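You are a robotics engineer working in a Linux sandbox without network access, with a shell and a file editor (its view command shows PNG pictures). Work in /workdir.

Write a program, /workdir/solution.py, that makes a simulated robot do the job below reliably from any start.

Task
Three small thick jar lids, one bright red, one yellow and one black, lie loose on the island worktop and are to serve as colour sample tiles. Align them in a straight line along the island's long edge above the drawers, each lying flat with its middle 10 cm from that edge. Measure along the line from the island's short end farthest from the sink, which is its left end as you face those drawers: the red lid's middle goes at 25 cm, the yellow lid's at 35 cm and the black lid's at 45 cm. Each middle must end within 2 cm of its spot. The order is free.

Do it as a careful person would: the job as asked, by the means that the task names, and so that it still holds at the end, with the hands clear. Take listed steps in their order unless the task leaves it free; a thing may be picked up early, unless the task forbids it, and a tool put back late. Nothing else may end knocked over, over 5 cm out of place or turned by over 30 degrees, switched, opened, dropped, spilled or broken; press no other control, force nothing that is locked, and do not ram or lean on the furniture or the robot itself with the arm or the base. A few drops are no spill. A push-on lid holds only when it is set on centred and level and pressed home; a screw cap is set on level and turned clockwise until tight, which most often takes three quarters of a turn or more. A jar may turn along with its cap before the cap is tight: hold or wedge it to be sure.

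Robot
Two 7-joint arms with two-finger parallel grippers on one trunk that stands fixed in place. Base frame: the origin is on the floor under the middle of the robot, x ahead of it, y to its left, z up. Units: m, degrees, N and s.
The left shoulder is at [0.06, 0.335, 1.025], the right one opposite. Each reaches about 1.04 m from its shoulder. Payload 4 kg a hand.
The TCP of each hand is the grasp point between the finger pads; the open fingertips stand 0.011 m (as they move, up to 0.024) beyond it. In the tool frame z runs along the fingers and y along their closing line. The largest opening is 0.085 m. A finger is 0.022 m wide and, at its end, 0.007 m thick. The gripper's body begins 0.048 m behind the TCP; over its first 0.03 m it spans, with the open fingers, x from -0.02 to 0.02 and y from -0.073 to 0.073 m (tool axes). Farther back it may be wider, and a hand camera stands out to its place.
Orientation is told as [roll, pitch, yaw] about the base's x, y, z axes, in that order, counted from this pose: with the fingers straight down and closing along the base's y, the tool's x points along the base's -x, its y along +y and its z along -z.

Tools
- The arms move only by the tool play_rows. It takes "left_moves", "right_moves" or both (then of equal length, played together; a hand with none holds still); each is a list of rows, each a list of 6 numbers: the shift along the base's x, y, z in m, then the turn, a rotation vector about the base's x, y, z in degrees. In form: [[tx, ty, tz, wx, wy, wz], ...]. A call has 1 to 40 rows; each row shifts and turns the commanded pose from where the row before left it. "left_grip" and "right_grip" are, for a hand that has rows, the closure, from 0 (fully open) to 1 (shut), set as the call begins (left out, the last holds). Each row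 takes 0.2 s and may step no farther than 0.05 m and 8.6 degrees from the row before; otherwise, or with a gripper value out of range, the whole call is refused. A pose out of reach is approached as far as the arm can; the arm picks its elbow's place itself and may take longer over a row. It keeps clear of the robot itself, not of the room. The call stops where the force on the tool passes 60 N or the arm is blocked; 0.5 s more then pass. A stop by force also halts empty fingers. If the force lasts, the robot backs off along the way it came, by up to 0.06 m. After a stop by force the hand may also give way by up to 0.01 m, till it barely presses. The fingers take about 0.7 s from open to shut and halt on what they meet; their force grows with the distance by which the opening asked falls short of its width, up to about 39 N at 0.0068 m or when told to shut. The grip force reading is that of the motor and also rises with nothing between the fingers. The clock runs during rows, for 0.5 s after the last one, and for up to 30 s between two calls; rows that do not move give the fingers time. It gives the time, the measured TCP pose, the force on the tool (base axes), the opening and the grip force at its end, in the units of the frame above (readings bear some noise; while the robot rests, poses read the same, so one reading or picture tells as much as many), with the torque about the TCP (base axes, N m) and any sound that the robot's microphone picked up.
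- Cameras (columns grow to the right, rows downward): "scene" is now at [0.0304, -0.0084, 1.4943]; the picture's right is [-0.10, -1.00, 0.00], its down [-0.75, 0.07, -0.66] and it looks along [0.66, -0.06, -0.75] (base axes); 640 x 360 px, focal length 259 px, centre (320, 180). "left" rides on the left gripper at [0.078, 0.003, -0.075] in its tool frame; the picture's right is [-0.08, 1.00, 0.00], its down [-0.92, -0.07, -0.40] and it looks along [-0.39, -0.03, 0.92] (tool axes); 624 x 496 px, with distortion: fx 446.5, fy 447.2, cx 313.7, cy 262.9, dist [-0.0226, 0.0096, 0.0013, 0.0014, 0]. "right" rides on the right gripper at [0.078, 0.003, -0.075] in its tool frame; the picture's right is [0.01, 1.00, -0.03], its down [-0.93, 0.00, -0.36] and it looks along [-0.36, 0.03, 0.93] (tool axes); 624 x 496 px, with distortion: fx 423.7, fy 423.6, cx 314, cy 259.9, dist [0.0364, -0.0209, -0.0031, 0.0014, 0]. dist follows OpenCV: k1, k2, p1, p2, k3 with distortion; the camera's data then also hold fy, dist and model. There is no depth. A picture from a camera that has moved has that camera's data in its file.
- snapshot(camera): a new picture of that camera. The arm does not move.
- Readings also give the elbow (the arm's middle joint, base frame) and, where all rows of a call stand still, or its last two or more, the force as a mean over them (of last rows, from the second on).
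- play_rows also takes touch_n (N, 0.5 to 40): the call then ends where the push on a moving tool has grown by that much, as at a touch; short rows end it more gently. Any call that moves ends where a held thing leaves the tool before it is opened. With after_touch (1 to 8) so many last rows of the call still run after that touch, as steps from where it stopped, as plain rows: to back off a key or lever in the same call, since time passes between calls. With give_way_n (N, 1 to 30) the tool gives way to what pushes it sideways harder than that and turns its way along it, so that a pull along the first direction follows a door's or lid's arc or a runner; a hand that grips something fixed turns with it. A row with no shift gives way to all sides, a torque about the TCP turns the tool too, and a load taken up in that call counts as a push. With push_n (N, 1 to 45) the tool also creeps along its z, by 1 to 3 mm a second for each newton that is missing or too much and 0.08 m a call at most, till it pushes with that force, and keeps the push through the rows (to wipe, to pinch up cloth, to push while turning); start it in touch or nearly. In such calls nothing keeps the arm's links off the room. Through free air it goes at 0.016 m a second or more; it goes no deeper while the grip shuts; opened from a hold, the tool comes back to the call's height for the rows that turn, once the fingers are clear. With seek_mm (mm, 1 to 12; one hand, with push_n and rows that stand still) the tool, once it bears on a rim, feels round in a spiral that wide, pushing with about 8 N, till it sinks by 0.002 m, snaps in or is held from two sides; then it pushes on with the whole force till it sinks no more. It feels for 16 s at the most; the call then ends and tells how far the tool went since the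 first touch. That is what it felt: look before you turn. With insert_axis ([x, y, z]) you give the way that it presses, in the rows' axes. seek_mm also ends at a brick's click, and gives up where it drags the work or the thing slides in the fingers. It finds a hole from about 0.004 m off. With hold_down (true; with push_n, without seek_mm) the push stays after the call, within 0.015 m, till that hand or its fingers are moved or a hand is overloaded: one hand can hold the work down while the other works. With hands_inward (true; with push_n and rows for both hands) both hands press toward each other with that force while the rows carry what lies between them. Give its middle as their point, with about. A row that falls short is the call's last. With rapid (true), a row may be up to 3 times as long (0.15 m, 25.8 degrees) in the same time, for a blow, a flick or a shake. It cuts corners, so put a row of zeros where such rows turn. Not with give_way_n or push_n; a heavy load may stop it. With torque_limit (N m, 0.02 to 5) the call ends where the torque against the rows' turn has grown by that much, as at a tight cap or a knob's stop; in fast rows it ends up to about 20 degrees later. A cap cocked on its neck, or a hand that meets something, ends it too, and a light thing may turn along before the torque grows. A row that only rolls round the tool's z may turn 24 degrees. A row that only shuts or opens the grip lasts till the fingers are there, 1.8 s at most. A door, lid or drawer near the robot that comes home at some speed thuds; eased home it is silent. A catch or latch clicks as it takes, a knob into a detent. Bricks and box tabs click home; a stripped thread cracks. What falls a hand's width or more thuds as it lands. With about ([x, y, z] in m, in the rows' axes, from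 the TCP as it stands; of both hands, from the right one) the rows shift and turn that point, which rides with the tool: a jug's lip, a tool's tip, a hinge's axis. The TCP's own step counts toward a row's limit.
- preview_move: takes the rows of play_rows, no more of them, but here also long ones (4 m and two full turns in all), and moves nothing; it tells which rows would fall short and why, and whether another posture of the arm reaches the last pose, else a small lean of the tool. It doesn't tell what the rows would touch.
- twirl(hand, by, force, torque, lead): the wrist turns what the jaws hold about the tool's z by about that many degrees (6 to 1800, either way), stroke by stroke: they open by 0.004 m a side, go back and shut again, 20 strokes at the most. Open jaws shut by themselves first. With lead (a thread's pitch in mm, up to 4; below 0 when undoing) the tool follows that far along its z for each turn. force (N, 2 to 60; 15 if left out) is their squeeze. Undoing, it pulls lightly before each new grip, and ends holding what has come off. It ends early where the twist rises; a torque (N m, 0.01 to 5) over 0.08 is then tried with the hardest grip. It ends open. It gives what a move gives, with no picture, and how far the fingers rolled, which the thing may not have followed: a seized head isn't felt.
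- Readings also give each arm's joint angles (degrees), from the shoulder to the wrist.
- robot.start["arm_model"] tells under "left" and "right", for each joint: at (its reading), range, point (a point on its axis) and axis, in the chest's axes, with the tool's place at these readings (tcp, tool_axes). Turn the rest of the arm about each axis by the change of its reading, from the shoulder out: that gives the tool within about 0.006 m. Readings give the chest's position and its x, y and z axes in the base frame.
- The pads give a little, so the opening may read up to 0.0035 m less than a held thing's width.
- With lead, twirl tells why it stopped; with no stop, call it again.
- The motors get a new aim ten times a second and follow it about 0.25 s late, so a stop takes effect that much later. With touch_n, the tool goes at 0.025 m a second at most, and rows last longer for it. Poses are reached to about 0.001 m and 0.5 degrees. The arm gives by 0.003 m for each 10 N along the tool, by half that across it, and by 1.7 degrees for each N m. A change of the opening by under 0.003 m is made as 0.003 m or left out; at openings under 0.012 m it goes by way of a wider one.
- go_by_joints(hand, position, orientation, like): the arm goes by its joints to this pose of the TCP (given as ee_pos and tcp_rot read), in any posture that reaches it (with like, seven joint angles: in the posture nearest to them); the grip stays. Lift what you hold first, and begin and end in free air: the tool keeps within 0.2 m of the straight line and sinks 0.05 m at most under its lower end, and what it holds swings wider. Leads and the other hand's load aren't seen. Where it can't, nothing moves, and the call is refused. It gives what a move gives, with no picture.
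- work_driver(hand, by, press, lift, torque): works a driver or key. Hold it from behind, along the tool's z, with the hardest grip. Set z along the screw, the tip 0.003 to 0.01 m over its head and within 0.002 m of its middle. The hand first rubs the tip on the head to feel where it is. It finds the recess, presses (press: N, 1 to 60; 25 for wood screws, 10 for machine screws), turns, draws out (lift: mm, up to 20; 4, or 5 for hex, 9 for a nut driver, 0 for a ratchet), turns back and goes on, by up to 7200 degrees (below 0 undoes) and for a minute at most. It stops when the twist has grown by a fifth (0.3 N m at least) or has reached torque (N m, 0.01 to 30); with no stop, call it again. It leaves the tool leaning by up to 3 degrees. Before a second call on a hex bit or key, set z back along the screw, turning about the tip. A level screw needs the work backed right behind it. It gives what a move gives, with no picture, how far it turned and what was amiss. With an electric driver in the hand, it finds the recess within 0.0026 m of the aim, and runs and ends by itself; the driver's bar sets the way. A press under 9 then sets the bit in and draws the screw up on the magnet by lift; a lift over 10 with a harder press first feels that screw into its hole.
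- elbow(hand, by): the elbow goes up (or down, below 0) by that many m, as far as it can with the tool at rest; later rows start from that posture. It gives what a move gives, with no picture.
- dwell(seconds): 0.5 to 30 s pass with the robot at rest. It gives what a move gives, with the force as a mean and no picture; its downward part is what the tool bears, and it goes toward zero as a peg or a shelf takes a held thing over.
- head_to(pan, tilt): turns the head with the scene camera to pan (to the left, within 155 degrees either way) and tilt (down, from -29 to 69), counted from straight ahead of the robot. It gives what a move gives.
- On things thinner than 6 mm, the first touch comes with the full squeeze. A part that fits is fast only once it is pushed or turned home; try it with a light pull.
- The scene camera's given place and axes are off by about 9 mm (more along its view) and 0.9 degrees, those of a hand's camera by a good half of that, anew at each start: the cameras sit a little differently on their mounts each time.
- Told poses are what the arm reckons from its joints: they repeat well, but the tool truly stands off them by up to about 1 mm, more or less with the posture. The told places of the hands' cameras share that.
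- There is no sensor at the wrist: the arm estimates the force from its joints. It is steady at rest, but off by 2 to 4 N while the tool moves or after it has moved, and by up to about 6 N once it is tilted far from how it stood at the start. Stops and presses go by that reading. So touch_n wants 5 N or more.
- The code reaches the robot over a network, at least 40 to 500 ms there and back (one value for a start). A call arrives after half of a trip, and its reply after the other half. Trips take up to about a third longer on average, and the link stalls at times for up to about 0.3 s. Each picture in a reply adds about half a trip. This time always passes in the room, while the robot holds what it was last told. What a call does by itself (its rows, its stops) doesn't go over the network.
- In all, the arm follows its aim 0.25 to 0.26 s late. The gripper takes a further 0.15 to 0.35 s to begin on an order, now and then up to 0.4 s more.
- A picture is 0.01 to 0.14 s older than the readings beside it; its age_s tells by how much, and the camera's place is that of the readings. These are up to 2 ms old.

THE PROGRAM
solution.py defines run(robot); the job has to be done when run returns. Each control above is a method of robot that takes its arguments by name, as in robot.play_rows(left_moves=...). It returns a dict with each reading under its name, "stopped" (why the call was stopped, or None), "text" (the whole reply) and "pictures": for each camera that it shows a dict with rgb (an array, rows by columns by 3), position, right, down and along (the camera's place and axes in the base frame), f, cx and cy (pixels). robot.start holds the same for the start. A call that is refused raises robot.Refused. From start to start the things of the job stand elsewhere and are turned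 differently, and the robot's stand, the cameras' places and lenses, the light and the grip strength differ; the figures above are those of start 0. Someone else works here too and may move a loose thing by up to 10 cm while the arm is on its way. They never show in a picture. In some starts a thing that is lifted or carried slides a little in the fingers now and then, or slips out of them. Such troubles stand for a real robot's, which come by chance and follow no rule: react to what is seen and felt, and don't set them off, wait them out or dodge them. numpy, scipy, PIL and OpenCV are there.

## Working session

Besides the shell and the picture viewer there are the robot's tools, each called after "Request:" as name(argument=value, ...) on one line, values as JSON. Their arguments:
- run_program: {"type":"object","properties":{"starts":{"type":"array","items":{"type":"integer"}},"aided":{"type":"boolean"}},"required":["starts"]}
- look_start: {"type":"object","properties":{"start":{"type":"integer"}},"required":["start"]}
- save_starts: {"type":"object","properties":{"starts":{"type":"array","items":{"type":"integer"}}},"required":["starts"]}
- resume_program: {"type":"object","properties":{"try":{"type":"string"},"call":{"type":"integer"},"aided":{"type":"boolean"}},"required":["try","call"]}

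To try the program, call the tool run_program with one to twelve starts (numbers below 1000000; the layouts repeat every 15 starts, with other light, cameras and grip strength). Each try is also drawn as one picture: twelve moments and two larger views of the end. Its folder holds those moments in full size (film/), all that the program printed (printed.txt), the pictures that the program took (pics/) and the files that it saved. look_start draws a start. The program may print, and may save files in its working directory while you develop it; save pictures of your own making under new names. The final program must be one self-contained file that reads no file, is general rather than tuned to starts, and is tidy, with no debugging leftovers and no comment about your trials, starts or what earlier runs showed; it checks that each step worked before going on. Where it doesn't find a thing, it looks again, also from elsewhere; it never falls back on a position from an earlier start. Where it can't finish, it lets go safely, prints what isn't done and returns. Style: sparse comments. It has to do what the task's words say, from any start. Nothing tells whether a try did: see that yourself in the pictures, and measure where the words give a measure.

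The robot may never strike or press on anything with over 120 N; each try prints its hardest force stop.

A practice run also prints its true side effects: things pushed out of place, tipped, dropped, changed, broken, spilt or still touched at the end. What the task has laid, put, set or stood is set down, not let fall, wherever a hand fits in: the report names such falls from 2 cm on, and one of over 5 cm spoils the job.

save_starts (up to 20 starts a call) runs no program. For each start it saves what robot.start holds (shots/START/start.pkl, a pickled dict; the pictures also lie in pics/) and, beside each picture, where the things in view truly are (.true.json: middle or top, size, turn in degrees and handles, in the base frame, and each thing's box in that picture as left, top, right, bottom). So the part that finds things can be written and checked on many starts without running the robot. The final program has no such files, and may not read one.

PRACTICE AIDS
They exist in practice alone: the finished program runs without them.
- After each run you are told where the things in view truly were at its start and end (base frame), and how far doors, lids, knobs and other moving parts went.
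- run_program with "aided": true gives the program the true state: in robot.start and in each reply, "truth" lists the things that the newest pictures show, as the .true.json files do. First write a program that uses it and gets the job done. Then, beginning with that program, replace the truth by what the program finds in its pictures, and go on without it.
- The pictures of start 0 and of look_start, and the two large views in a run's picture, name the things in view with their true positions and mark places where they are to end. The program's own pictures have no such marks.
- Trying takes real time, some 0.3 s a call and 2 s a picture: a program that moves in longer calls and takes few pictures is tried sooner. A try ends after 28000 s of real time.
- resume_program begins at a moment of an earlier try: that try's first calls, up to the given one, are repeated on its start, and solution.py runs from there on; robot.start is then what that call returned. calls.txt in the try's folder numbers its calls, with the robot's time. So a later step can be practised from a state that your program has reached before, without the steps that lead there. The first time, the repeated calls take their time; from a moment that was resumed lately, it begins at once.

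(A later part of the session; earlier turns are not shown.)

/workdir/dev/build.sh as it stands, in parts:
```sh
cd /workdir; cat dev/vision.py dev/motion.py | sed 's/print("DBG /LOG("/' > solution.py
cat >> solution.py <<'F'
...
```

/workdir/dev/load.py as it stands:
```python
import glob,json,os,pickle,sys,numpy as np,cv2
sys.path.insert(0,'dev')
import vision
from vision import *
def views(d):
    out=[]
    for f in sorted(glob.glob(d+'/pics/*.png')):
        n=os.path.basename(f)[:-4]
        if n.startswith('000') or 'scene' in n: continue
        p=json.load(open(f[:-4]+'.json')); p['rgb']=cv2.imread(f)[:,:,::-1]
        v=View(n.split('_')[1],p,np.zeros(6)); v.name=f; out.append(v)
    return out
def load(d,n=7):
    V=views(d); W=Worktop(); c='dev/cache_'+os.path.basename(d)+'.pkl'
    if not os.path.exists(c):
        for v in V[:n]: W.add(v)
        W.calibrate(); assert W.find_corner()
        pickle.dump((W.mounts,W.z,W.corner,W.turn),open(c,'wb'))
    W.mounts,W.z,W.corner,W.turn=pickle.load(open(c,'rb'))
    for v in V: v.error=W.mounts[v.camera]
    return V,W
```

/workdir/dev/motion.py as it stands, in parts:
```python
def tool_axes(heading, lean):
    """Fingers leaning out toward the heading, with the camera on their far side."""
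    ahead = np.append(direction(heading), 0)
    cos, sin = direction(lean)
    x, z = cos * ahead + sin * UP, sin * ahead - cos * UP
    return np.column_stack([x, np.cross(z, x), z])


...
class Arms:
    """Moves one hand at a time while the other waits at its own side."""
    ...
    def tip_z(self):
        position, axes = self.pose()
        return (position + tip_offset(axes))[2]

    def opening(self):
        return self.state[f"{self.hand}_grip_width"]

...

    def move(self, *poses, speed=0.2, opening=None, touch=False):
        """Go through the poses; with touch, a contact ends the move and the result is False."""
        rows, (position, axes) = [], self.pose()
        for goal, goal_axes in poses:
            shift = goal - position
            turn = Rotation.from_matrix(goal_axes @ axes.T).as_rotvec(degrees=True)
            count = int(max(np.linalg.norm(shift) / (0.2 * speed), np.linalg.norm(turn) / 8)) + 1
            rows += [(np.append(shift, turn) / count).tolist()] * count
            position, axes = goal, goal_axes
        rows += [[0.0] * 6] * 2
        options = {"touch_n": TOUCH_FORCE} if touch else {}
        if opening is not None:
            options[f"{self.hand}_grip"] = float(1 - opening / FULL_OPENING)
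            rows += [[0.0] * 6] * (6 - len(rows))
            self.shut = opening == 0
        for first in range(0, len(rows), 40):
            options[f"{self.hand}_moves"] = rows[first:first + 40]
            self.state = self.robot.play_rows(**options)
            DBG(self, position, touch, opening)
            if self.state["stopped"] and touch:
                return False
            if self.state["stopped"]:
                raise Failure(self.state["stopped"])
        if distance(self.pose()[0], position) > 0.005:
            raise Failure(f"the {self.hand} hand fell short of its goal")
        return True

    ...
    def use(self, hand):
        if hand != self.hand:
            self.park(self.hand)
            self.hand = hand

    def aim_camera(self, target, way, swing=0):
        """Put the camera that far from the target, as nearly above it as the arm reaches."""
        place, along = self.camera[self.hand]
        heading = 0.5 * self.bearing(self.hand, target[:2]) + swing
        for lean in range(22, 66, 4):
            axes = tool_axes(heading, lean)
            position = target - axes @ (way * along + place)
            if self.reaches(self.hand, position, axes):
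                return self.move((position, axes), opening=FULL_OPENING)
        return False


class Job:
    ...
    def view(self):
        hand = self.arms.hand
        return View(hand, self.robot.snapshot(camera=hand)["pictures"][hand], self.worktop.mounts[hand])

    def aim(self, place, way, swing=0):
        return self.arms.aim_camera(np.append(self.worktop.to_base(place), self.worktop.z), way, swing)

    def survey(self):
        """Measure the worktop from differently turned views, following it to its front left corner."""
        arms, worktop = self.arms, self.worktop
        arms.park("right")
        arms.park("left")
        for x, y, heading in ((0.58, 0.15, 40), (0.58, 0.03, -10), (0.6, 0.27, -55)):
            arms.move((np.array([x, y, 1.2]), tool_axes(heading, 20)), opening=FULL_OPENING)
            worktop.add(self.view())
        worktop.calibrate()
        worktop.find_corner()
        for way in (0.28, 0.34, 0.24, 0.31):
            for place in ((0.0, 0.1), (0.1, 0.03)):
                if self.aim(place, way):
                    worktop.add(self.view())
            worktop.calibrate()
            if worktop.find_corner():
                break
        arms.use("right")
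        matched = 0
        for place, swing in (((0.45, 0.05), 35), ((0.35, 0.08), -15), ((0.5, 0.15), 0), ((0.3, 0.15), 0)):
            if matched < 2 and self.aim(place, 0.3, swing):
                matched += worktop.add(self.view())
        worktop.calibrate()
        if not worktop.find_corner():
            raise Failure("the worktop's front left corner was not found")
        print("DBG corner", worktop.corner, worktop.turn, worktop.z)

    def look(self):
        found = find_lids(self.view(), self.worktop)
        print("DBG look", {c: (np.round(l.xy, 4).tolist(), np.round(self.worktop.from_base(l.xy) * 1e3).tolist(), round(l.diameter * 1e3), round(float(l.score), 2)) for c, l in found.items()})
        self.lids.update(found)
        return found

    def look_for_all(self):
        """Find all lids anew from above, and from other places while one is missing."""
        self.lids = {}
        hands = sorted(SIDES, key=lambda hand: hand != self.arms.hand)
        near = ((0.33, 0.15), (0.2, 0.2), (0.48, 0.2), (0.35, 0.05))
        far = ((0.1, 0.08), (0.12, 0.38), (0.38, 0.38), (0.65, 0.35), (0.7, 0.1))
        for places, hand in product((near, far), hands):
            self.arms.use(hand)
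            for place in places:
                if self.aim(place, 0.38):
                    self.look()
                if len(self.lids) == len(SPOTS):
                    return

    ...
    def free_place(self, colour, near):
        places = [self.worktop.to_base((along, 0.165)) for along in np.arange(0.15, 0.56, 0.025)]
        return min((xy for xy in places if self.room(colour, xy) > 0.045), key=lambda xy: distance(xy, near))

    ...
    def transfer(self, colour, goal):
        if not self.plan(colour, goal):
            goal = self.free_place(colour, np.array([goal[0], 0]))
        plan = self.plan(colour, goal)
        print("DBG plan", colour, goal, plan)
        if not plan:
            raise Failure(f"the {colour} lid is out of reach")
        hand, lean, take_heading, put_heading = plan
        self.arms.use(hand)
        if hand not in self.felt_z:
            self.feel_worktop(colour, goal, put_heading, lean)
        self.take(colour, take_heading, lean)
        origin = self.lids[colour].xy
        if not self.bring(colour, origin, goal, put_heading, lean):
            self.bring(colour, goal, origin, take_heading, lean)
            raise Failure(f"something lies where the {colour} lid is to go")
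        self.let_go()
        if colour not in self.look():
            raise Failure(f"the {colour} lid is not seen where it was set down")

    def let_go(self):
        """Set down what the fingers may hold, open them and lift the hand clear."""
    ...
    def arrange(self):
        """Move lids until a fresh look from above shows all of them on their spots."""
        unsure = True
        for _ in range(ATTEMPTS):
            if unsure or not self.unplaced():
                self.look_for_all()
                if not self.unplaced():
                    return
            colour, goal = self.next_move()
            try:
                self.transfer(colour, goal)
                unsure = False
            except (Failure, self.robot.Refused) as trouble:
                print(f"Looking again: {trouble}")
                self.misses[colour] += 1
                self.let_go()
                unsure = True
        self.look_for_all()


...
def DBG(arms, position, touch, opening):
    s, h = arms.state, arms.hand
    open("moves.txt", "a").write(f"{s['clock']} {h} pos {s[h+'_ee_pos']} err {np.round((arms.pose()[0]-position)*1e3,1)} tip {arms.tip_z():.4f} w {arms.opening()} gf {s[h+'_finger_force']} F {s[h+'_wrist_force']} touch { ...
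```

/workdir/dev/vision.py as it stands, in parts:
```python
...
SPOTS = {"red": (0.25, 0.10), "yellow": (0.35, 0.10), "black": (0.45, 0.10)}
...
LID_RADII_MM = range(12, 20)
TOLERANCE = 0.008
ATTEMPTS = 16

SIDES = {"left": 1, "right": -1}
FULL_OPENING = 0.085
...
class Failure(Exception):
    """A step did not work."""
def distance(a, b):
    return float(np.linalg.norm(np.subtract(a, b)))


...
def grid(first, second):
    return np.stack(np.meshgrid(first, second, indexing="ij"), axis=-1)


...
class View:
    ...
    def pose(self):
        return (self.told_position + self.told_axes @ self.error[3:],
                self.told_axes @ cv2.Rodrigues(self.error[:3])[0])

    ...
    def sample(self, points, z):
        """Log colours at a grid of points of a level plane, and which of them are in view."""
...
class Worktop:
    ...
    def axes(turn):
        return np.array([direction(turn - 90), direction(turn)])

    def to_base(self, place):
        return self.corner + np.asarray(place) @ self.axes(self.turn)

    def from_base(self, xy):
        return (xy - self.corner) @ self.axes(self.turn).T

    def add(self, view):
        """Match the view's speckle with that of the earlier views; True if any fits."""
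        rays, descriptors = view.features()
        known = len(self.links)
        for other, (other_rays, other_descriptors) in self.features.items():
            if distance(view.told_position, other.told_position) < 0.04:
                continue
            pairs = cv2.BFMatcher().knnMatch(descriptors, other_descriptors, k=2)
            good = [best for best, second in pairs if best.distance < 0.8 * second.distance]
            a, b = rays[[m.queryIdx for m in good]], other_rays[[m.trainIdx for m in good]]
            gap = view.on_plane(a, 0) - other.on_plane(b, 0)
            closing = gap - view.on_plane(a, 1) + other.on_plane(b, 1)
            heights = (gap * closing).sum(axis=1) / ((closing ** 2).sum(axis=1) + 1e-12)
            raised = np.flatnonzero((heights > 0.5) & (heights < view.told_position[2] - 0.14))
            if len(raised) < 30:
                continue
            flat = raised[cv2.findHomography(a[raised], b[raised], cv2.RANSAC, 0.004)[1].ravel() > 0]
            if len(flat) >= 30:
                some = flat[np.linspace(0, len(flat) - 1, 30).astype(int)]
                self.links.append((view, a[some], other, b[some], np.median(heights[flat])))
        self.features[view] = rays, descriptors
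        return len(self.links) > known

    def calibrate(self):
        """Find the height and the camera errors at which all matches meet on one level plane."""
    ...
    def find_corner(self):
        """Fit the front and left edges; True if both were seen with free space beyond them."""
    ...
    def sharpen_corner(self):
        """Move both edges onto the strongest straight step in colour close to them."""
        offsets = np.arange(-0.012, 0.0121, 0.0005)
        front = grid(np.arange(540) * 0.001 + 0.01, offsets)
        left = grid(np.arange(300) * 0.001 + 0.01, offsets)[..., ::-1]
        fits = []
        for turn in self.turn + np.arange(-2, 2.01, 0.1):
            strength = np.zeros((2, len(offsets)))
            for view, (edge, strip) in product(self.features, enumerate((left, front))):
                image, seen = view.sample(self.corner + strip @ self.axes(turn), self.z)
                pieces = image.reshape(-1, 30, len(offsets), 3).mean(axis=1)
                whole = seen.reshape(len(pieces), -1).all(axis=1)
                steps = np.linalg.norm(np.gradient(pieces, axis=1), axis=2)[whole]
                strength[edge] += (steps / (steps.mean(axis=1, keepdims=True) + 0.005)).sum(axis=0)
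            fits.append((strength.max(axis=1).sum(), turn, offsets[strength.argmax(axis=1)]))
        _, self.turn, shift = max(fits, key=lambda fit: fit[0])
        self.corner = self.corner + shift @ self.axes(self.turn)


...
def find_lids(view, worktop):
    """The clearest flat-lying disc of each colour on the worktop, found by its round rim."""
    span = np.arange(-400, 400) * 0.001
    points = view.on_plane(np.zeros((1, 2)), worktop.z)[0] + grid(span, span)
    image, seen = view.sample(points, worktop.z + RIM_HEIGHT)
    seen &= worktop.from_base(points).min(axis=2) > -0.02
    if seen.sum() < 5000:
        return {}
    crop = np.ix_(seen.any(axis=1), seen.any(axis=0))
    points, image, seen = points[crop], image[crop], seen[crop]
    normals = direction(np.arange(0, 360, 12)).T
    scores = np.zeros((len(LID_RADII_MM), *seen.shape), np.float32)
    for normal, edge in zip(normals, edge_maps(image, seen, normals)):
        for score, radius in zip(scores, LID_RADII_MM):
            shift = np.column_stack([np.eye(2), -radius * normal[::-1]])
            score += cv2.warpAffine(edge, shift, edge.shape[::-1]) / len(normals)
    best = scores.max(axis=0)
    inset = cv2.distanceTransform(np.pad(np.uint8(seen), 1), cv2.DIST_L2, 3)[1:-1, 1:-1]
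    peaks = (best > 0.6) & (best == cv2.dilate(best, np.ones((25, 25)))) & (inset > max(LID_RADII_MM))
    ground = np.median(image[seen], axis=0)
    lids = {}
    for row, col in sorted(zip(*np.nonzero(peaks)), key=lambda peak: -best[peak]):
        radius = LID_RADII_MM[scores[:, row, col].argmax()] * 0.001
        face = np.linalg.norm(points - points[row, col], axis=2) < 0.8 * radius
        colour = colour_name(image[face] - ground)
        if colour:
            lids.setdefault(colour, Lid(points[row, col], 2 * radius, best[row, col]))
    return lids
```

Request:
run_program(starts=[0,6,101,102,103,104,106,107,109,110])

```text
start 0: the program ran to its end; ended at 116 s after 56 calls; force stops 0; side effects: none; picture: runs/005_start0/film.png
truly, at the start (base frame, m): jar lid middle [0.698, -0.118, 0.907], turned -89.0 degrees; jar lid middle [0.665, 0.121, 0.907], turned -89.0 degrees; jar lid middle [0.687, -0.008, 0.907], turned -89.0 degrees
truly, at the end (base frame, m): jar lid middle [0.607, 0.057, 0.907], turned -72.0 degrees; jar lid middle [0.608, -0.038, 0.907], turned -95.0 degrees; jar lid middle [0.61, -0.144, 0.907], turned -98.0 degrees; trout print middle [0.88, 0.113, 0.902], its own corners [[0.726, 0.199, 0.902], [0.759, -0.014, 0.902], [1.034, 0.027, 0.902], [1.002, 0.241, 0.902]], 100% lying open; top tool cabinet drawer middle [0.744, -0.008, 0.773], slid to 0.0 (shut 0.0, open 0.475)
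truly, parts that move: top tool cabinet drawer slides from 0 (shut) to 475 (open) mm: 0 at the start, 0 to 0 on the way, 0 at the end; second tool cabinet drawer slides from 0 (shut) to 475 (open) mm: 0 at the start, 0 to 0 on the way, 0 at the end; third tool cabinet drawer slides from 0 (shut) to 475 (open) mm: 0 at the start, 0 to 0 on the way, 0 at the end
Done: all three lids lie on their spots.

start 6: the program ran to its end; ended at 124 s after 56 calls; force stops 0; side effects: none; picture: runs/005_start6/film.png
truly, at the start (base frame, m): jar lid middle [0.738, -0.203, 0.905], turned -95.0 degrees; jar lid middle [0.728, 0.039, 0.905], turned -95.0 degrees; jar lid middle [0.737, -0.092, 0.905], turned -95.0 degrees
truly, at the end (base frame, m): jar lid middle [0.665, -0.021, 0.905], turned -79.0 degrees; jar lid middle [0.655, -0.119, 0.905], turned -107.0 degrees; jar lid middle [0.646, -0.221, 0.905], turned -104.0 degrees; trout print middle [0.942, 0.011, 0.9], its own corners [[0.797, 0.111, 0.9], [0.808, -0.105, 0.9], [1.087, -0.09, 0.9], [1.075, 0.126, 0.9]], 100% lying open; top tool cabinet drawer middle [0.795, -0.097, 0.771], slid to 0.0 (shut 0.0, open 0.475)
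truly, parts that move: top tool cabinet drawer slides from 0 (shut) to 475 (open) mm: 0 at the start, 0 to 0 on the way, 0 at the end; second tool cabinet drawer slides from 0 (shut) to 475 (open) mm: 0 at the start, 0 to 0 on the way, 0 at the end; third tool cabinet drawer slides from 0 (shut) to 475 (open) mm: 0 at the start, 0 to 0 on the way, 0 at the end
Done: all three lids lie on their spots.

start 101: the program ran to its end; ended at 120 s after 57 calls; force stops 0; side effects: none; picture: runs/005_start101/film.png
truly, at the start (base frame, m): jar lid middle [0.77, -0.043, 0.9], turned -87.0 degrees; jar lid middle [0.727, 0.195, 0.9], turned -87.0 degrees; jar lid middle [0.754, 0.066, 0.9], turned -87.0 degrees
truly, at the end (base frame, m): jar lid middle [0.67, 0.122, 0.9], turned -80.0 degrees; jar lid middle [0.678, 0.026, 0.9], turned -102.0 degrees; jar lid middle [0.682, -0.073, 0.9], turned -99.0 degrees; trout print middle [0.942, 0.196, 0.895], its own corners [[0.785, 0.275, 0.895], [0.826, 0.063, 0.895], [1.1, 0.117, 0.895], [1.058, 0.329, 0.895]], 100% lying open; top tool cabinet drawer middle [0.811, 0.069, 0.766], slid to 0.0 (shut 0.0, open 0.475)
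truly, parts that move: top tool cabinet drawer slides from 0 (shut) to 475 (open) mm: 0 at the start, 0 to 0 on the way, 0 at the end; second tool cabinet drawer slides from 0 (shut) to 475 (open) mm: 0 at the start, 0 to 0 on the way, 0 at the end; third tool cabinet drawer slides from 0 (shut) to 475 (open) mm: 0 at the start, 0 to 0 on the way, 0 at the end
Done: all three lids lie on their spots.

start 102: the program ran to its end; ended at 103 s after 56 calls; force stops 0; side effects: none; picture: runs/005_start102/film.png
truly, at the start (base frame, m): jar lid middle [0.687, -0.125, 0.911], turned -91.0 degrees; jar lid middle [0.662, 0.115, 0.911], turned -91.0 degrees; jar lid middle [0.679, -0.015, 0.911], turned -91.0 degrees
truly, at the end (base frame, m): jar lid middle [0.605, 0.056, 0.911], turned -74.0 degrees; jar lid middle [0.602, -0.045, 0.911], turned -100.0 degrees; jar lid middle [0.599, -0.145, 0.911], turned -99.0 degrees; trout print middle [0.877, 0.1, 0.906], its own corners [[0.726, 0.191, 0.906], [0.751, -0.023, 0.906], [1.028, 0.009, 0.906], [1.003, 0.224, 0.906]], 100% lying open; top tool cabinet drawer middle [0.737, -0.017, 0.777], slid to 0.0 (shut 0.0, open 0.475)
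truly, parts that move: top tool cabinet drawer slides from 0 (shut) to 475 (open) mm: 0 at the start, 0 to 0 on the way, 0 at the end; second tool cabinet drawer slides from 0 (shut) to 475 (open) mm: 0 at the start, 0 to 0 on the way, 0 at the end; third tool cabinet drawer slides from 0 (shut) to 475 (open) mm: 0 at the start, 0 to 0 on the way, 0 at the end
Done: all three lids lie on their spots.

start 103: the program ran to its end; ended at 139 s after 72 calls; force stops 0; side effects: none; picture: runs/005_start103/film.png
truly, at the start (base frame, m): jar lid middle [0.74, -0.122, 0.906], turned -89.0 degrees; jar lid middle [0.704, 0.118, 0.906], turned -89.0 degrees; jar lid middle [0.727, -0.012, 0.906], turned -89.0 degrees
truly, at the end (base frame, m): jar lid middle [0.648, 0.051, 0.906], turned -59.0 degrees; jar lid middle [0.651, -0.049, 0.906], turned -103.0 degrees; jar lid middle [0.652, -0.15, 0.906], turned -97.0 degrees; trout print middle [0.92, 0.112, 0.901], its own corners [[0.764, 0.196, 0.901], [0.799, -0.017, 0.9], [1.075, 0.028, 0.901], [1.04, 0.241, 0.901]], 100% lying open; top tool cabinet drawer middle [0.785, -0.011, 0.771], slid to 0.0 (shut 0.0, open 0.475)
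truly, parts that move: top tool cabinet drawer slides from 0 (shut) to 475 (open) mm: 0 at the start, 0 to 0 on the way, 0 at the end; second tool cabinet drawer slides from 0 (shut) to 475 (open) mm: 0 at the start, 0 to 0 on the way, 0 at the end; third tool cabinet drawer slides from 0 (shut) to 475 (open) mm: 0 at the start, 0 to 0 on the way, 0 at the end
Looking again: stopped in row 8 (right hand): the held thing left the tool; the commanded pose is now the measured one
Done: all three lids lie on their spots.

start 104: the program ran to its end; ended at 111 s after 56 calls; force stops 0; side effects: none; picture: runs/005_start104/film.png
truly, at the start (base frame, m): jar lid middle [0.713, -0.151, 0.896], turned -89.0 degrees; jar lid middle [0.68, 0.088, 0.896], turned -89.0 degrees; jar lid middle [0.701, -0.041, 0.896], turned -89.0 degrees
truly, at the end (base frame, m): jar lid middle [0.622, 0.022, 0.896], turned -72.0 degrees; jar lid middle [0.624, -0.076, 0.896], turned -99.0 degrees; jar lid middle [0.624, -0.176, 0.896], turned -98.0 degrees; trout print middle [0.895, 0.081, 0.891], its own corners [[0.74, 0.167, 0.891], [0.773, -0.047, 0.891], [1.049, -0.004, 0.892], [1.016, 0.209, 0.892]], 100% lying open; top tool cabinet drawer middle [0.759, -0.041, 0.762], slid to 0.0 (shut 0.0, open 0.475)
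truly, parts that move: top tool cabinet drawer slides from 0 (shut) to 475 (open) mm: 0 at the start, 0 to 0 on the way, 0 at the end; second tool cabinet drawer slides from 0 (shut) to 475 (open) mm: 0 at the start, 0 to 0 on the way, 0 at the end; third tool cabinet drawer slides from 0 (shut) to 475 (open) mm: 0 at the start, 0 to 0 on the way, 0 at the end
Done: all three lids lie on their spots.

start 106: the program ran to its end; ended at 132 s after 63 calls; force stops 0; side effects: none; picture: runs/005_start106/film.png
truly, at the start (base frame, m): jar lid middle [0.735, -0.081, 0.898], turned -88.0 degrees; jar lid middle [0.696, 0.158, 0.898], turned -88.0 degrees; jar lid middle [0.721, 0.029, 0.898], turned -88.0 degrees
truly, at the end (base frame, m): jar lid middle [0.64, 0.092, 0.898], turned -72.0 degrees; jar lid middle [0.639, -0.005, 0.898], turned -110.0 degrees; jar lid middle [0.648, -0.109, 0.898], turned -95.0 degrees; trout print middle [0.911, 0.156, 0.893], its own corners [[0.755, 0.238, 0.893], [0.793, 0.025, 0.893], [1.068, 0.074, 0.894], [1.03, 0.287, 0.894]], 100% lying open; top tool cabinet drawer middle [0.779, 0.031, 0.764], slid to 0.0 (shut 0.0, open 0.475)
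truly, parts that move: top tool cabinet drawer slides from 0 (shut) to 475 (open) mm: 0 at the start, 0 to 0 on the way, 0 at the end; second tool cabinet drawer slides from 0 (shut) to 475 (open) mm: 0 at the start, 0 to 0 on the way, 0 at the end; third tool cabinet drawer slides from 0 (shut) to 475 (open) mm: 0 at the start, 0 to 0 on the way, 0 at the end
Done: all three lids lie on their spots.

start 107: the program ran to its end; ended at 104 s after 56 calls; force stops 0; side effects: none; picture: runs/005_start107/film.png
truly, at the start (base frame, m): jar lid middle [0.699, -0.165, 0.902], turned -96.0 degrees; jar lid middle [0.695, 0.077, 0.902], turned -96.0 degrees; jar lid middle [0.701, -0.055, 0.902], turned -96.0 degrees
truly, at the end (base frame, m): jar lid middle [0.629, 0.02, 0.902], turned -79.0 degrees; jar lid middle [0.622, -0.085, 0.902], turned -108.0 degrees; jar lid middle [0.609, -0.179, 0.902], turned -104.0 degrees; trout print middle [0.908, 0.043, 0.897], its own corners [[0.765, 0.147, 0.897], [0.772, -0.069, 0.897], [1.051, -0.06, 0.897], [1.044, 0.155, 0.897]], 100% lying open; top tool cabinet drawer middle [0.758, -0.061, 0.768], slid to 0.0 (shut 0.0, open 0.475)
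truly, parts that move: top tool cabinet drawer slides from 0 (shut) to 475 (open) mm: 0 at the start, 0 to 0 on the way, 0 at the end; second tool cabinet drawer slides from 0 (shut) to 475 (open) mm: 0 at the start, 0 to 0 on the way, 0 at the end; third tool cabinet drawer slides from 0 (shut) to 475 (open) mm: 0 at the start, 0 to 0 on the way, 0 at the end
Done: all three lids lie on their spots.

start 109: the program ran to its end; ended at 112 s after 56 calls; force stops 0; side effects: none; picture: runs/005_start109/film.png
truly, at the start (base frame, m): jar lid middle [0.677, -0.193, 0.908], turned -94.0 degrees; jar lid middle [0.663, 0.048, 0.908], turned -94.0 degrees; jar lid middle [0.675, -0.083, 0.908], turned -94.0 degrees
truly, at the end (base frame, m): jar lid middle [0.601, -0.011, 0.908], turned -75.0 degrees; jar lid middle [0.595, -0.111, 0.908], turned -104.0 degrees; jar lid middle [0.587, -0.21, 0.908], turned -103.0 degrees; trout print middle [0.877, 0.024, 0.902], its own corners [[0.73, 0.122, 0.902], [0.746, -0.094, 0.902], [1.024, -0.074, 0.903], [1.008, 0.142, 0.903]], 100% lying open; top tool cabinet drawer middle [0.732, -0.087, 0.773], slid to 0.0 (shut 0.0, open 0.475)
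truly, parts that move: top tool cabinet drawer slides from 0 (shut) to 475 (open) mm: 0 at the start, 0 to 0 on the way, 0 at the end; second tool cabinet drawer slides from 0 (shut) to 475 (open) mm: 0 at the start, 0 to 0 on the way, 0 at the end; third tool cabinet drawer slides from 0 (shut) to 475 (open) mm: 0 at the start, 0 to 0 on the way, 0 at the end
Done: all three lids lie on their spots.

start 110: the program ran to its end; ended at 109 s after 56 calls; force stops 0; side effects: none; picture: runs/005_start110/film.png
truly, at the start (base frame, m): jar lid middle [0.707, -0.22, 0.897], turned -95.0 degrees; jar lid middle [0.697, 0.022, 0.897], turned -95.0 degrees; jar lid middle [0.706, -0.109, 0.897], turned -95.0 degrees
truly, at the end (base frame, m): jar lid middle [0.634, -0.037, 0.897], turned -77.0 degrees; jar lid middle [0.627, -0.135, 0.897], turned -105.0 degrees; jar lid middle [0.617, -0.235, 0.897], turned -104.0 degrees; trout print middle [0.91, -0.005, 0.892], its own corners [[0.765, 0.094, 0.892], [0.777, -0.121, 0.892], [1.056, -0.105, 0.892], [1.043, 0.11, 0.893]], 100% lying open; top tool cabinet drawer middle [0.764, -0.114, 0.763], slid to 0.0 (shut 0.0, open 0.475)
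truly, parts that move: top tool cabinet drawer slides from 0 (shut) to 475 (open) mm: 0 at the start, 0 to 0 on the way, 0 at the end; second tool cabinet drawer slides from 0 (shut) to 475 (open) mm: 0 at the start, 0 to 0 on the way, 0 at the end; third tool cabinet drawer slides from 0 (shut) to 475 (open) mm: 0 at the start, 0 to 0 on the way, 0 at the end
Done: all three lids lie on their spots.
```

```bash
cd /workdir; cat > dev/score.py <<'E'
# stdin lines: start  red_x red_y  yellow_x yellow_y  black_x black_y (true end positions)
import sys,json,numpy as np
ref=np.array([[.698,-.118],[.665,.121],[.687,-.008]]); goal=np.array([[.606,.061],[.607,-.039],[.608,-.139]])
def goals(s):
    s%=15
    if s==10: P=np.array([[.75,-.151],[.74,.09],[.749,-.041]])
    else: P=np.array([t['centre'][:2] for t in json.load(open(f'/workdir/shots/{s}/pics/000_scene.true.json'))['things'] if t['name']=='jar lid'])
    c=lambda a:a[:,0]+1j*a[:,1]
    a,b=c(ref),c(P); r=((b-b.mean())*np.conj(a-a.mean())).sum(); r/=abs(r)
    g=(c(goal)-a.mean())*r+b.mean(); return np.c_[g.real,g.imag]
if __name__=='__main__':
  for l in sys.stdin:
    v=l.split()
    if not v: continue
    g=goals(int(v[0])); e=(np.array(v[1:],float).reshape(3,2)-g)*1e3
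    print(v[0],'err mm',np.round(np.linalg.norm(e,axis=1),1),'mean',np.round(e.mean(0),1),'red goal',np.round(g[0],3))
E
python3 dev/score.py <<'E'
0 .607 .057 .608 -.038 .61 -.144
6 .665 -.021 .655 -.119 .646 -.221
101 .67 .122 .678 .026 .682 -.073
102 .605 .056 .602 -.045 .599 -.145
103 .648 .051 .651 -.049 .652 -.15
104 .622 .022 .624 -.076 .624 -.176
106 .64 .092 .639 -.005 .648 -.109
107 .629 .02 .622 -.085 .609 -.179
109 .601 -.011 .595 -.111 .587 -.21
110 .634 -.037 .627 -.135 .617 -.235
E
grep -E "^(look|plan)|w 0.0[23].* gf [345]" runs/005_start106/moves.txt | cut -c1-190 | sed 's/ J .*//' ; cat > dev/t4.py <<'E'
from load import *
from score import goals
ims=[]
for s in (0,101,103,107):
    V,W=load(f'runs/005_start{s}')
    g=goals(s); u=(g[2]-g[0])/.2; tc=g[0]-.25*u-.1*np.array([-u[1],u[0]])
    for v in V[3:5]:
        a=np.arange(-.03,.07,.00025)
        im,_=v.sample(W.to_base(grid(a,a)),W.z)
        im=np.exp(im)-8; im=np.uint8(np.clip((im-im.mean())*2.5+128,0,255)).transpose(1,0,2)[:,:,::-1].copy()
        for p,c in ((np.zeros(2),(0,0,255)),(W.from_base(tc),(0,255,0))):
            q=np.round((p+.03)/.00025).astype(int)
            for k in range(0,300,40):
                cv2.circle(im,(q[0],q[1]+k),1,c,-1); cv2.circle(im,(q[0]+k,q[1]),1,c,-1)
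        ims.append(im[::-1])
cv2.imwrite('dev/m.png',np.vstack([np.hstack(ims[i:i+4]) for i in range(0,8,4)]))
E
python3 dev/t4.py
```

```text
0 err mm [4.1 1.4 5.4] mean [ 1.3 -2.7] red goal [0.606 0.061]
6 err mm [5.7 3.8 6.2] mean [ 0.6 -5.2] red goal [ 0.663 -0.016]
101 err mm [10.1  6.7  5.5] mean [ 1.1 -7.2] red goal [0.67  0.132]
102 err mm [4.3 4.  3.5] mean [ 3.5 -1.6] red goal [0.601 0.057]
103 err mm [5.6 6.  6.4] mean [ 2.5 -5.4] red goal [0.646 0.056]
104 err mm [6.2 4.6 4.2] mean [ 1.7 -4.7] red goal [0.621 0.028]
106 err mm [4.4 3.2 5.8] mean [ 0.4 -3.5] red goal [0.638 0.096]
107 err mm [ 3.9 10.3  4.5] mean [ 1.9 -5.8] red goal [0.629 0.024]
109 err mm [4.5 5.1 4. ] mean [ 1.7 -4.2] red goal [ 0.6   -0.007]
110 err mm [4.8 4.3 3.7] mean [ 2.2 -3.5] red goal [ 0.632 -0.033]
look {'black': ([0.7215, 0.0282], [316.0, 178.0], 30, 0.81), 'yellow': ([0.6975, 0.1572], [186.0, 159.0], 30, 0.74), 'red': ([0.7355, -0.0808], [425.0, 188.0], 32, 0.71)}
plan black [ 0.64830039 -0.10909448] ['right', 20, np.float64(28.74156305133712), np.float64(20.98651297454059)]
look {'black': ([0.7216, 0.0279], [316.0, 178.0], 32, 0.75)}
look {'black': ([0.6488, -0.109], [450.0, 100.0], 32, 0.76), 'red': ([0.7358, -0.081], [425.0, 188.0], 30, 0.74)}
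plan yellow [ 0.64446161 -0.00916819] ['left', 15, np.float64(-15.604489231424317), np.float64(-30.509828905229785)]
look {'yellow': ([0.6967, 0.1567], [186.0, 159.0], 32, 0.71)}
look {'black': ([0.6485, -0.1091], [450.0, 100.0], 32, 0.75), 'red': ([0.7355, -0.0821], [426.0, 188.0], 30, 0.75), 'yellow': ([0.6385, -0.0061], [347.0, 94.0], 30, 0.74)}
plan red [0.64062283 0.0907581 ] ['right', 15, np.float64(20.505122836122215), np.float64(36.20524261418108)]
look {'red': ([0.7356, -0.0816], [426.0, 188.0], 32, 0.69)}
look {'red': ([0.6393, 0.0916], [249.0, 99.0], 30, 0.69)}
look {'black': ([0.649, -0.1082], [449.0, 101.0], 32, 0.79), 'yellow': ([0.639, -0.0062], [347.0, 95.0], 30, 0.73), 'red': ([0.641, 0.0918], [249.0, 100.0], 32, 0.7)}
```

View /workdir/dev/m.png

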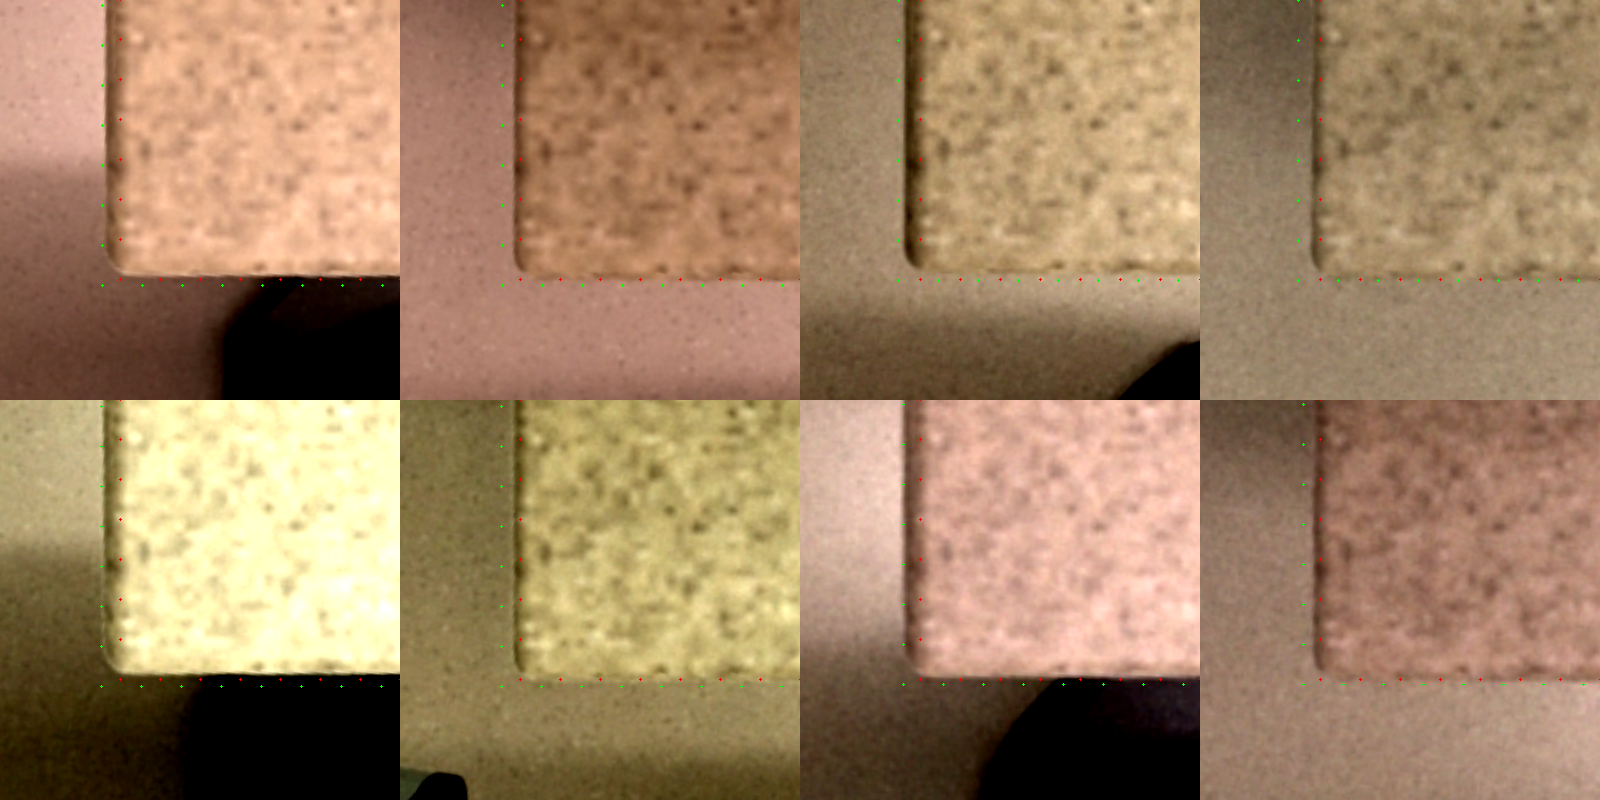

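View /workdir/runs/005_start106/film.png

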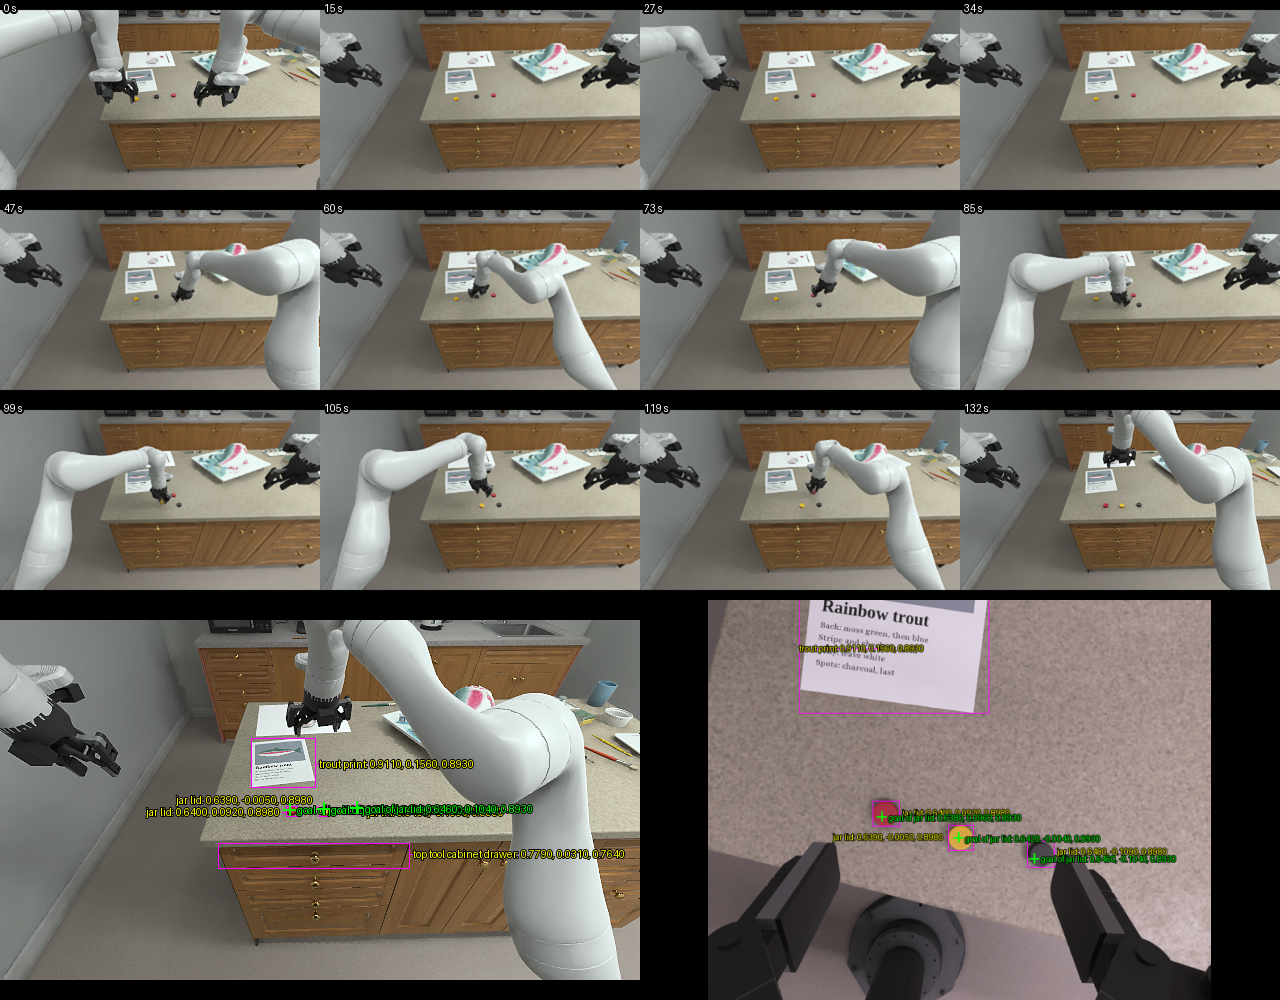

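```bash
cd /workdir; python3 - <<'E'
s=open('dev/vision.py').read()+open('dev/motion.py').read()
s=s[:s.index('\n\ndef DBG')]
s=''.join(l for l in s.splitlines(True) if 'DBG' not in l)
def rep(a,b):
    global s
    assert s.count(a)==1,(s.count(a),a); s=s.replace(a,b)
rep('TOLERANCE = 0.008\n','EDGE_ROUNDING = 0.0025\nWORK_RADIUS = 1.1\nTOLERANCE = 0.008\n')
rep('self.corner + shift @ self.axes(self.turn)','self.corner + (shift - EDGE_ROUNDING) @ self.axes(self.turn)')
rep('seen &= worktop.from_base(points).min(axis=2) > -0.02','seen &= (worktop.from_base(points).min(axis=2) > -0.02) & (np.linalg.norm(points, axis=2) < WORK_RADIUS)')
rep('best > 0.6)','best > 0.58)')
rep('''            flat = raised[cv2.findHomography(a[raised], b[raised], cv2.RANSAC, 0.004)[1].ravel() > 0]
            if len(flat) >= 30:
''','''            plane, inliers = cv2.findHomography(a[raised], b[raised], cv2.RANSAC, 0.004)
            if plane is not None and inliers.sum() >= 30:
                flat = raised[inliers.ravel() > 0]
''')
rep('opening=None, touch=False):','opening=None, touch=False, slack=0.005):')
rep('if distance(self.pose()[0], position) > 0.005:','if distance(self.pose()[0], position) > slack:')
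rep('return self.move((position, axes), opening=FULL_OPENING)','return self.move((position, axes), opening=FULL_OPENING, slack=0.1)')
rep('heading = 0.5 * self.bearing','heading = 0.3 * self.bearing')
i=s.index('        for x, y, heading in ((0.58'); j=s.index('    def look(self)')
s=s[:i]+'''        for x, y, heading in ((0.58, 0.15, 40), (0.58, 0.03, -10), (0.6, 0.27, -55),
                              (0.68, 0.2, -15), (0.64, 0.1, -25), (0.48, 0.1, 0)):
            arms.move((np.array([x, y, 1.2]), tool_axes(heading, 20)), opening=FULL_OPENING, slack=0.1)
            worktop.add(self.view())
            if len(worktop.links) >= 3:
                break
        worktop.calibrate()
        worktop.find_corner()
        matched = set()
        for way in (0.29, 0.34, 0.24, 0.38):
            for hand, place, swing in (("left", (0.0, 0.1), 0), ("left", (0.1, 0.03), 0),
                                       ("right", (0.45, 0.05), 40), ("right", (0.35, 0.08), -10)):
                arms.use(hand)
                if self.aim(place, way, swing) and worktop.add(self.view()):
                    matched.add(hand)
            worktop.calibrate()
            if worktop.find_corner() and matched == set(SIDES):
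                return
        raise Failure("the worktop's front left corner was not found")

'''+s[j:]
rep('near = ((0.33, 0.15),','near = ((0.33, 0.12),')
rep('''        if not self.plan(colour, goal):
            goal = self.free_place(colour, np.array([goal[0], 0]))
        plan = self.plan(colour, goal)
''','''        plan = self.plan(colour, goal)
        if not plan:
            # Hand over by way of a place straight ahead, which both arms reach.
            goal = self.free_place(colour, np.array([goal[0], 0]))
            plan = self.plan(colour, goal)
''')
rep('''                self.misses[colour] += 1
                self.let_go()
''','''                self.let_go()
                self.misses[colour] += 1
                if self.misses[colour] % 2 == 0:
                    self.felt_z.clear()
''')
open('dev/main.py','w').write(s)
E
cat > dev/trace.py <<'E'


def LOG(*a):
    print(*a, file=open("moves.txt", "a"))
_move, _look, _plan = Arms.move, Job.look, Job.plan
def move(self, *poses, **k):
    try: return _move(self, *poses, **k)
    finally:
        s, h = self.state, self.hand
        LOG(s['clock'], h, s[h+'_ee_pos'], 'err', np.round((self.pose()[0]-poses[-1][0])*1e3, 1), 'tip %.4f' % self.tip_z(), 'w', self.opening(), 'F', s[h+'_wrist_force'], k.get('touch', ''), (s['stopped'] or '')[:70], 'J', s[h+'_joint angles'])
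def look(self):
    f = _look(self)
    LOG('look', {c: (np.round(self.worktop.from_base(l.xy)*1e3).tolist(), round(l.diameter*1e3), round(float(getattr(l, 'score', 0)), 2)) for c, l in f.items()})
    return f
def plan(self, c, g):
    p = _plan(self, c, g); LOG('plan', c, np.round(self.worktop.from_base(g)*1e3), p and [p[0], *np.round(p[1:]).tolist()]); return p
Arms.move, Job.look, Job.plan = move, look, plan
E
cat > dev/stage.py <<'E'


def run(robot):
    job = Job(robot); job.survey(); job.look_for_all(); W = job.worktop
    def truth(tag):
        T = robot.snapshot(camera=job.arms.hand)['truth']
        print(tag, [(np.round(W.from_base(np.array(t['centre'][:2]))*1e3).tolist(), t['tilt']) for t in T if t['name'] == 'jar lid'])
    def put(moves):
        for c, p in moves:
            for _ in range(3):
                try: job.transfer(c, W.to_base(p)); break
                except Failure as e: print('  staging:', e); job.let_go(); job.look_for_all()
    def solve(tag):
        LOG('=== solve', tag); job.misses = dict.fromkeys(SPOTS, 0)
        try: job.arrange()
        except Failure as e: print('FAIL', e)
        truth(tag); LOG('=== stage')
    put([('black', (.25, .1)), ('yellow', (.45, .1)), ('red', (.36, .11))]); solve('swap')
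    put([('black', (.3, .17)), ('yellow', (.305, .138)), ('red', (.31, .202))]); solve('crowd')
    put([('black', (.33, .285)), ('red', (.43, .295)), ('yellow', (.19, .265))]); solve('far')
    put([('yellow', (.085, .15)), ('black', (.32, .05)), ('red', (.535, .2))]); solve('wide')
    # stale beliefs: a finger lands on the lid, the fingers close on nothing, the goal is occupied
    real = Job.look
    for tag, off in (('finger-on-lid', (.03, 0)), ('rim', (0, .018))):
        job.lids['red'] = job.lids['red']._replace(xy=W.to_base(W.from_base(job.lids['red'].xy) + off))
        Job.look = lambda self: self.lids
        try: job.transfer('red', W.to_base((.2, .15)))
        except Failure as e: print('  stale:', e); job.let_go()
        Job.look = real; solve(tag)
    goal = job.lids['yellow'].xy + [.004, .008]
    try: job.transfer('black', goal)
    except Failure as e: print('  stale:', e); job.let_go()
    solve('occupied')
E
cat dev/main.py dev/trace.py dev/stage.py > solution.py; python3 -m py_compile solution.py
```

```text
(no output)
```

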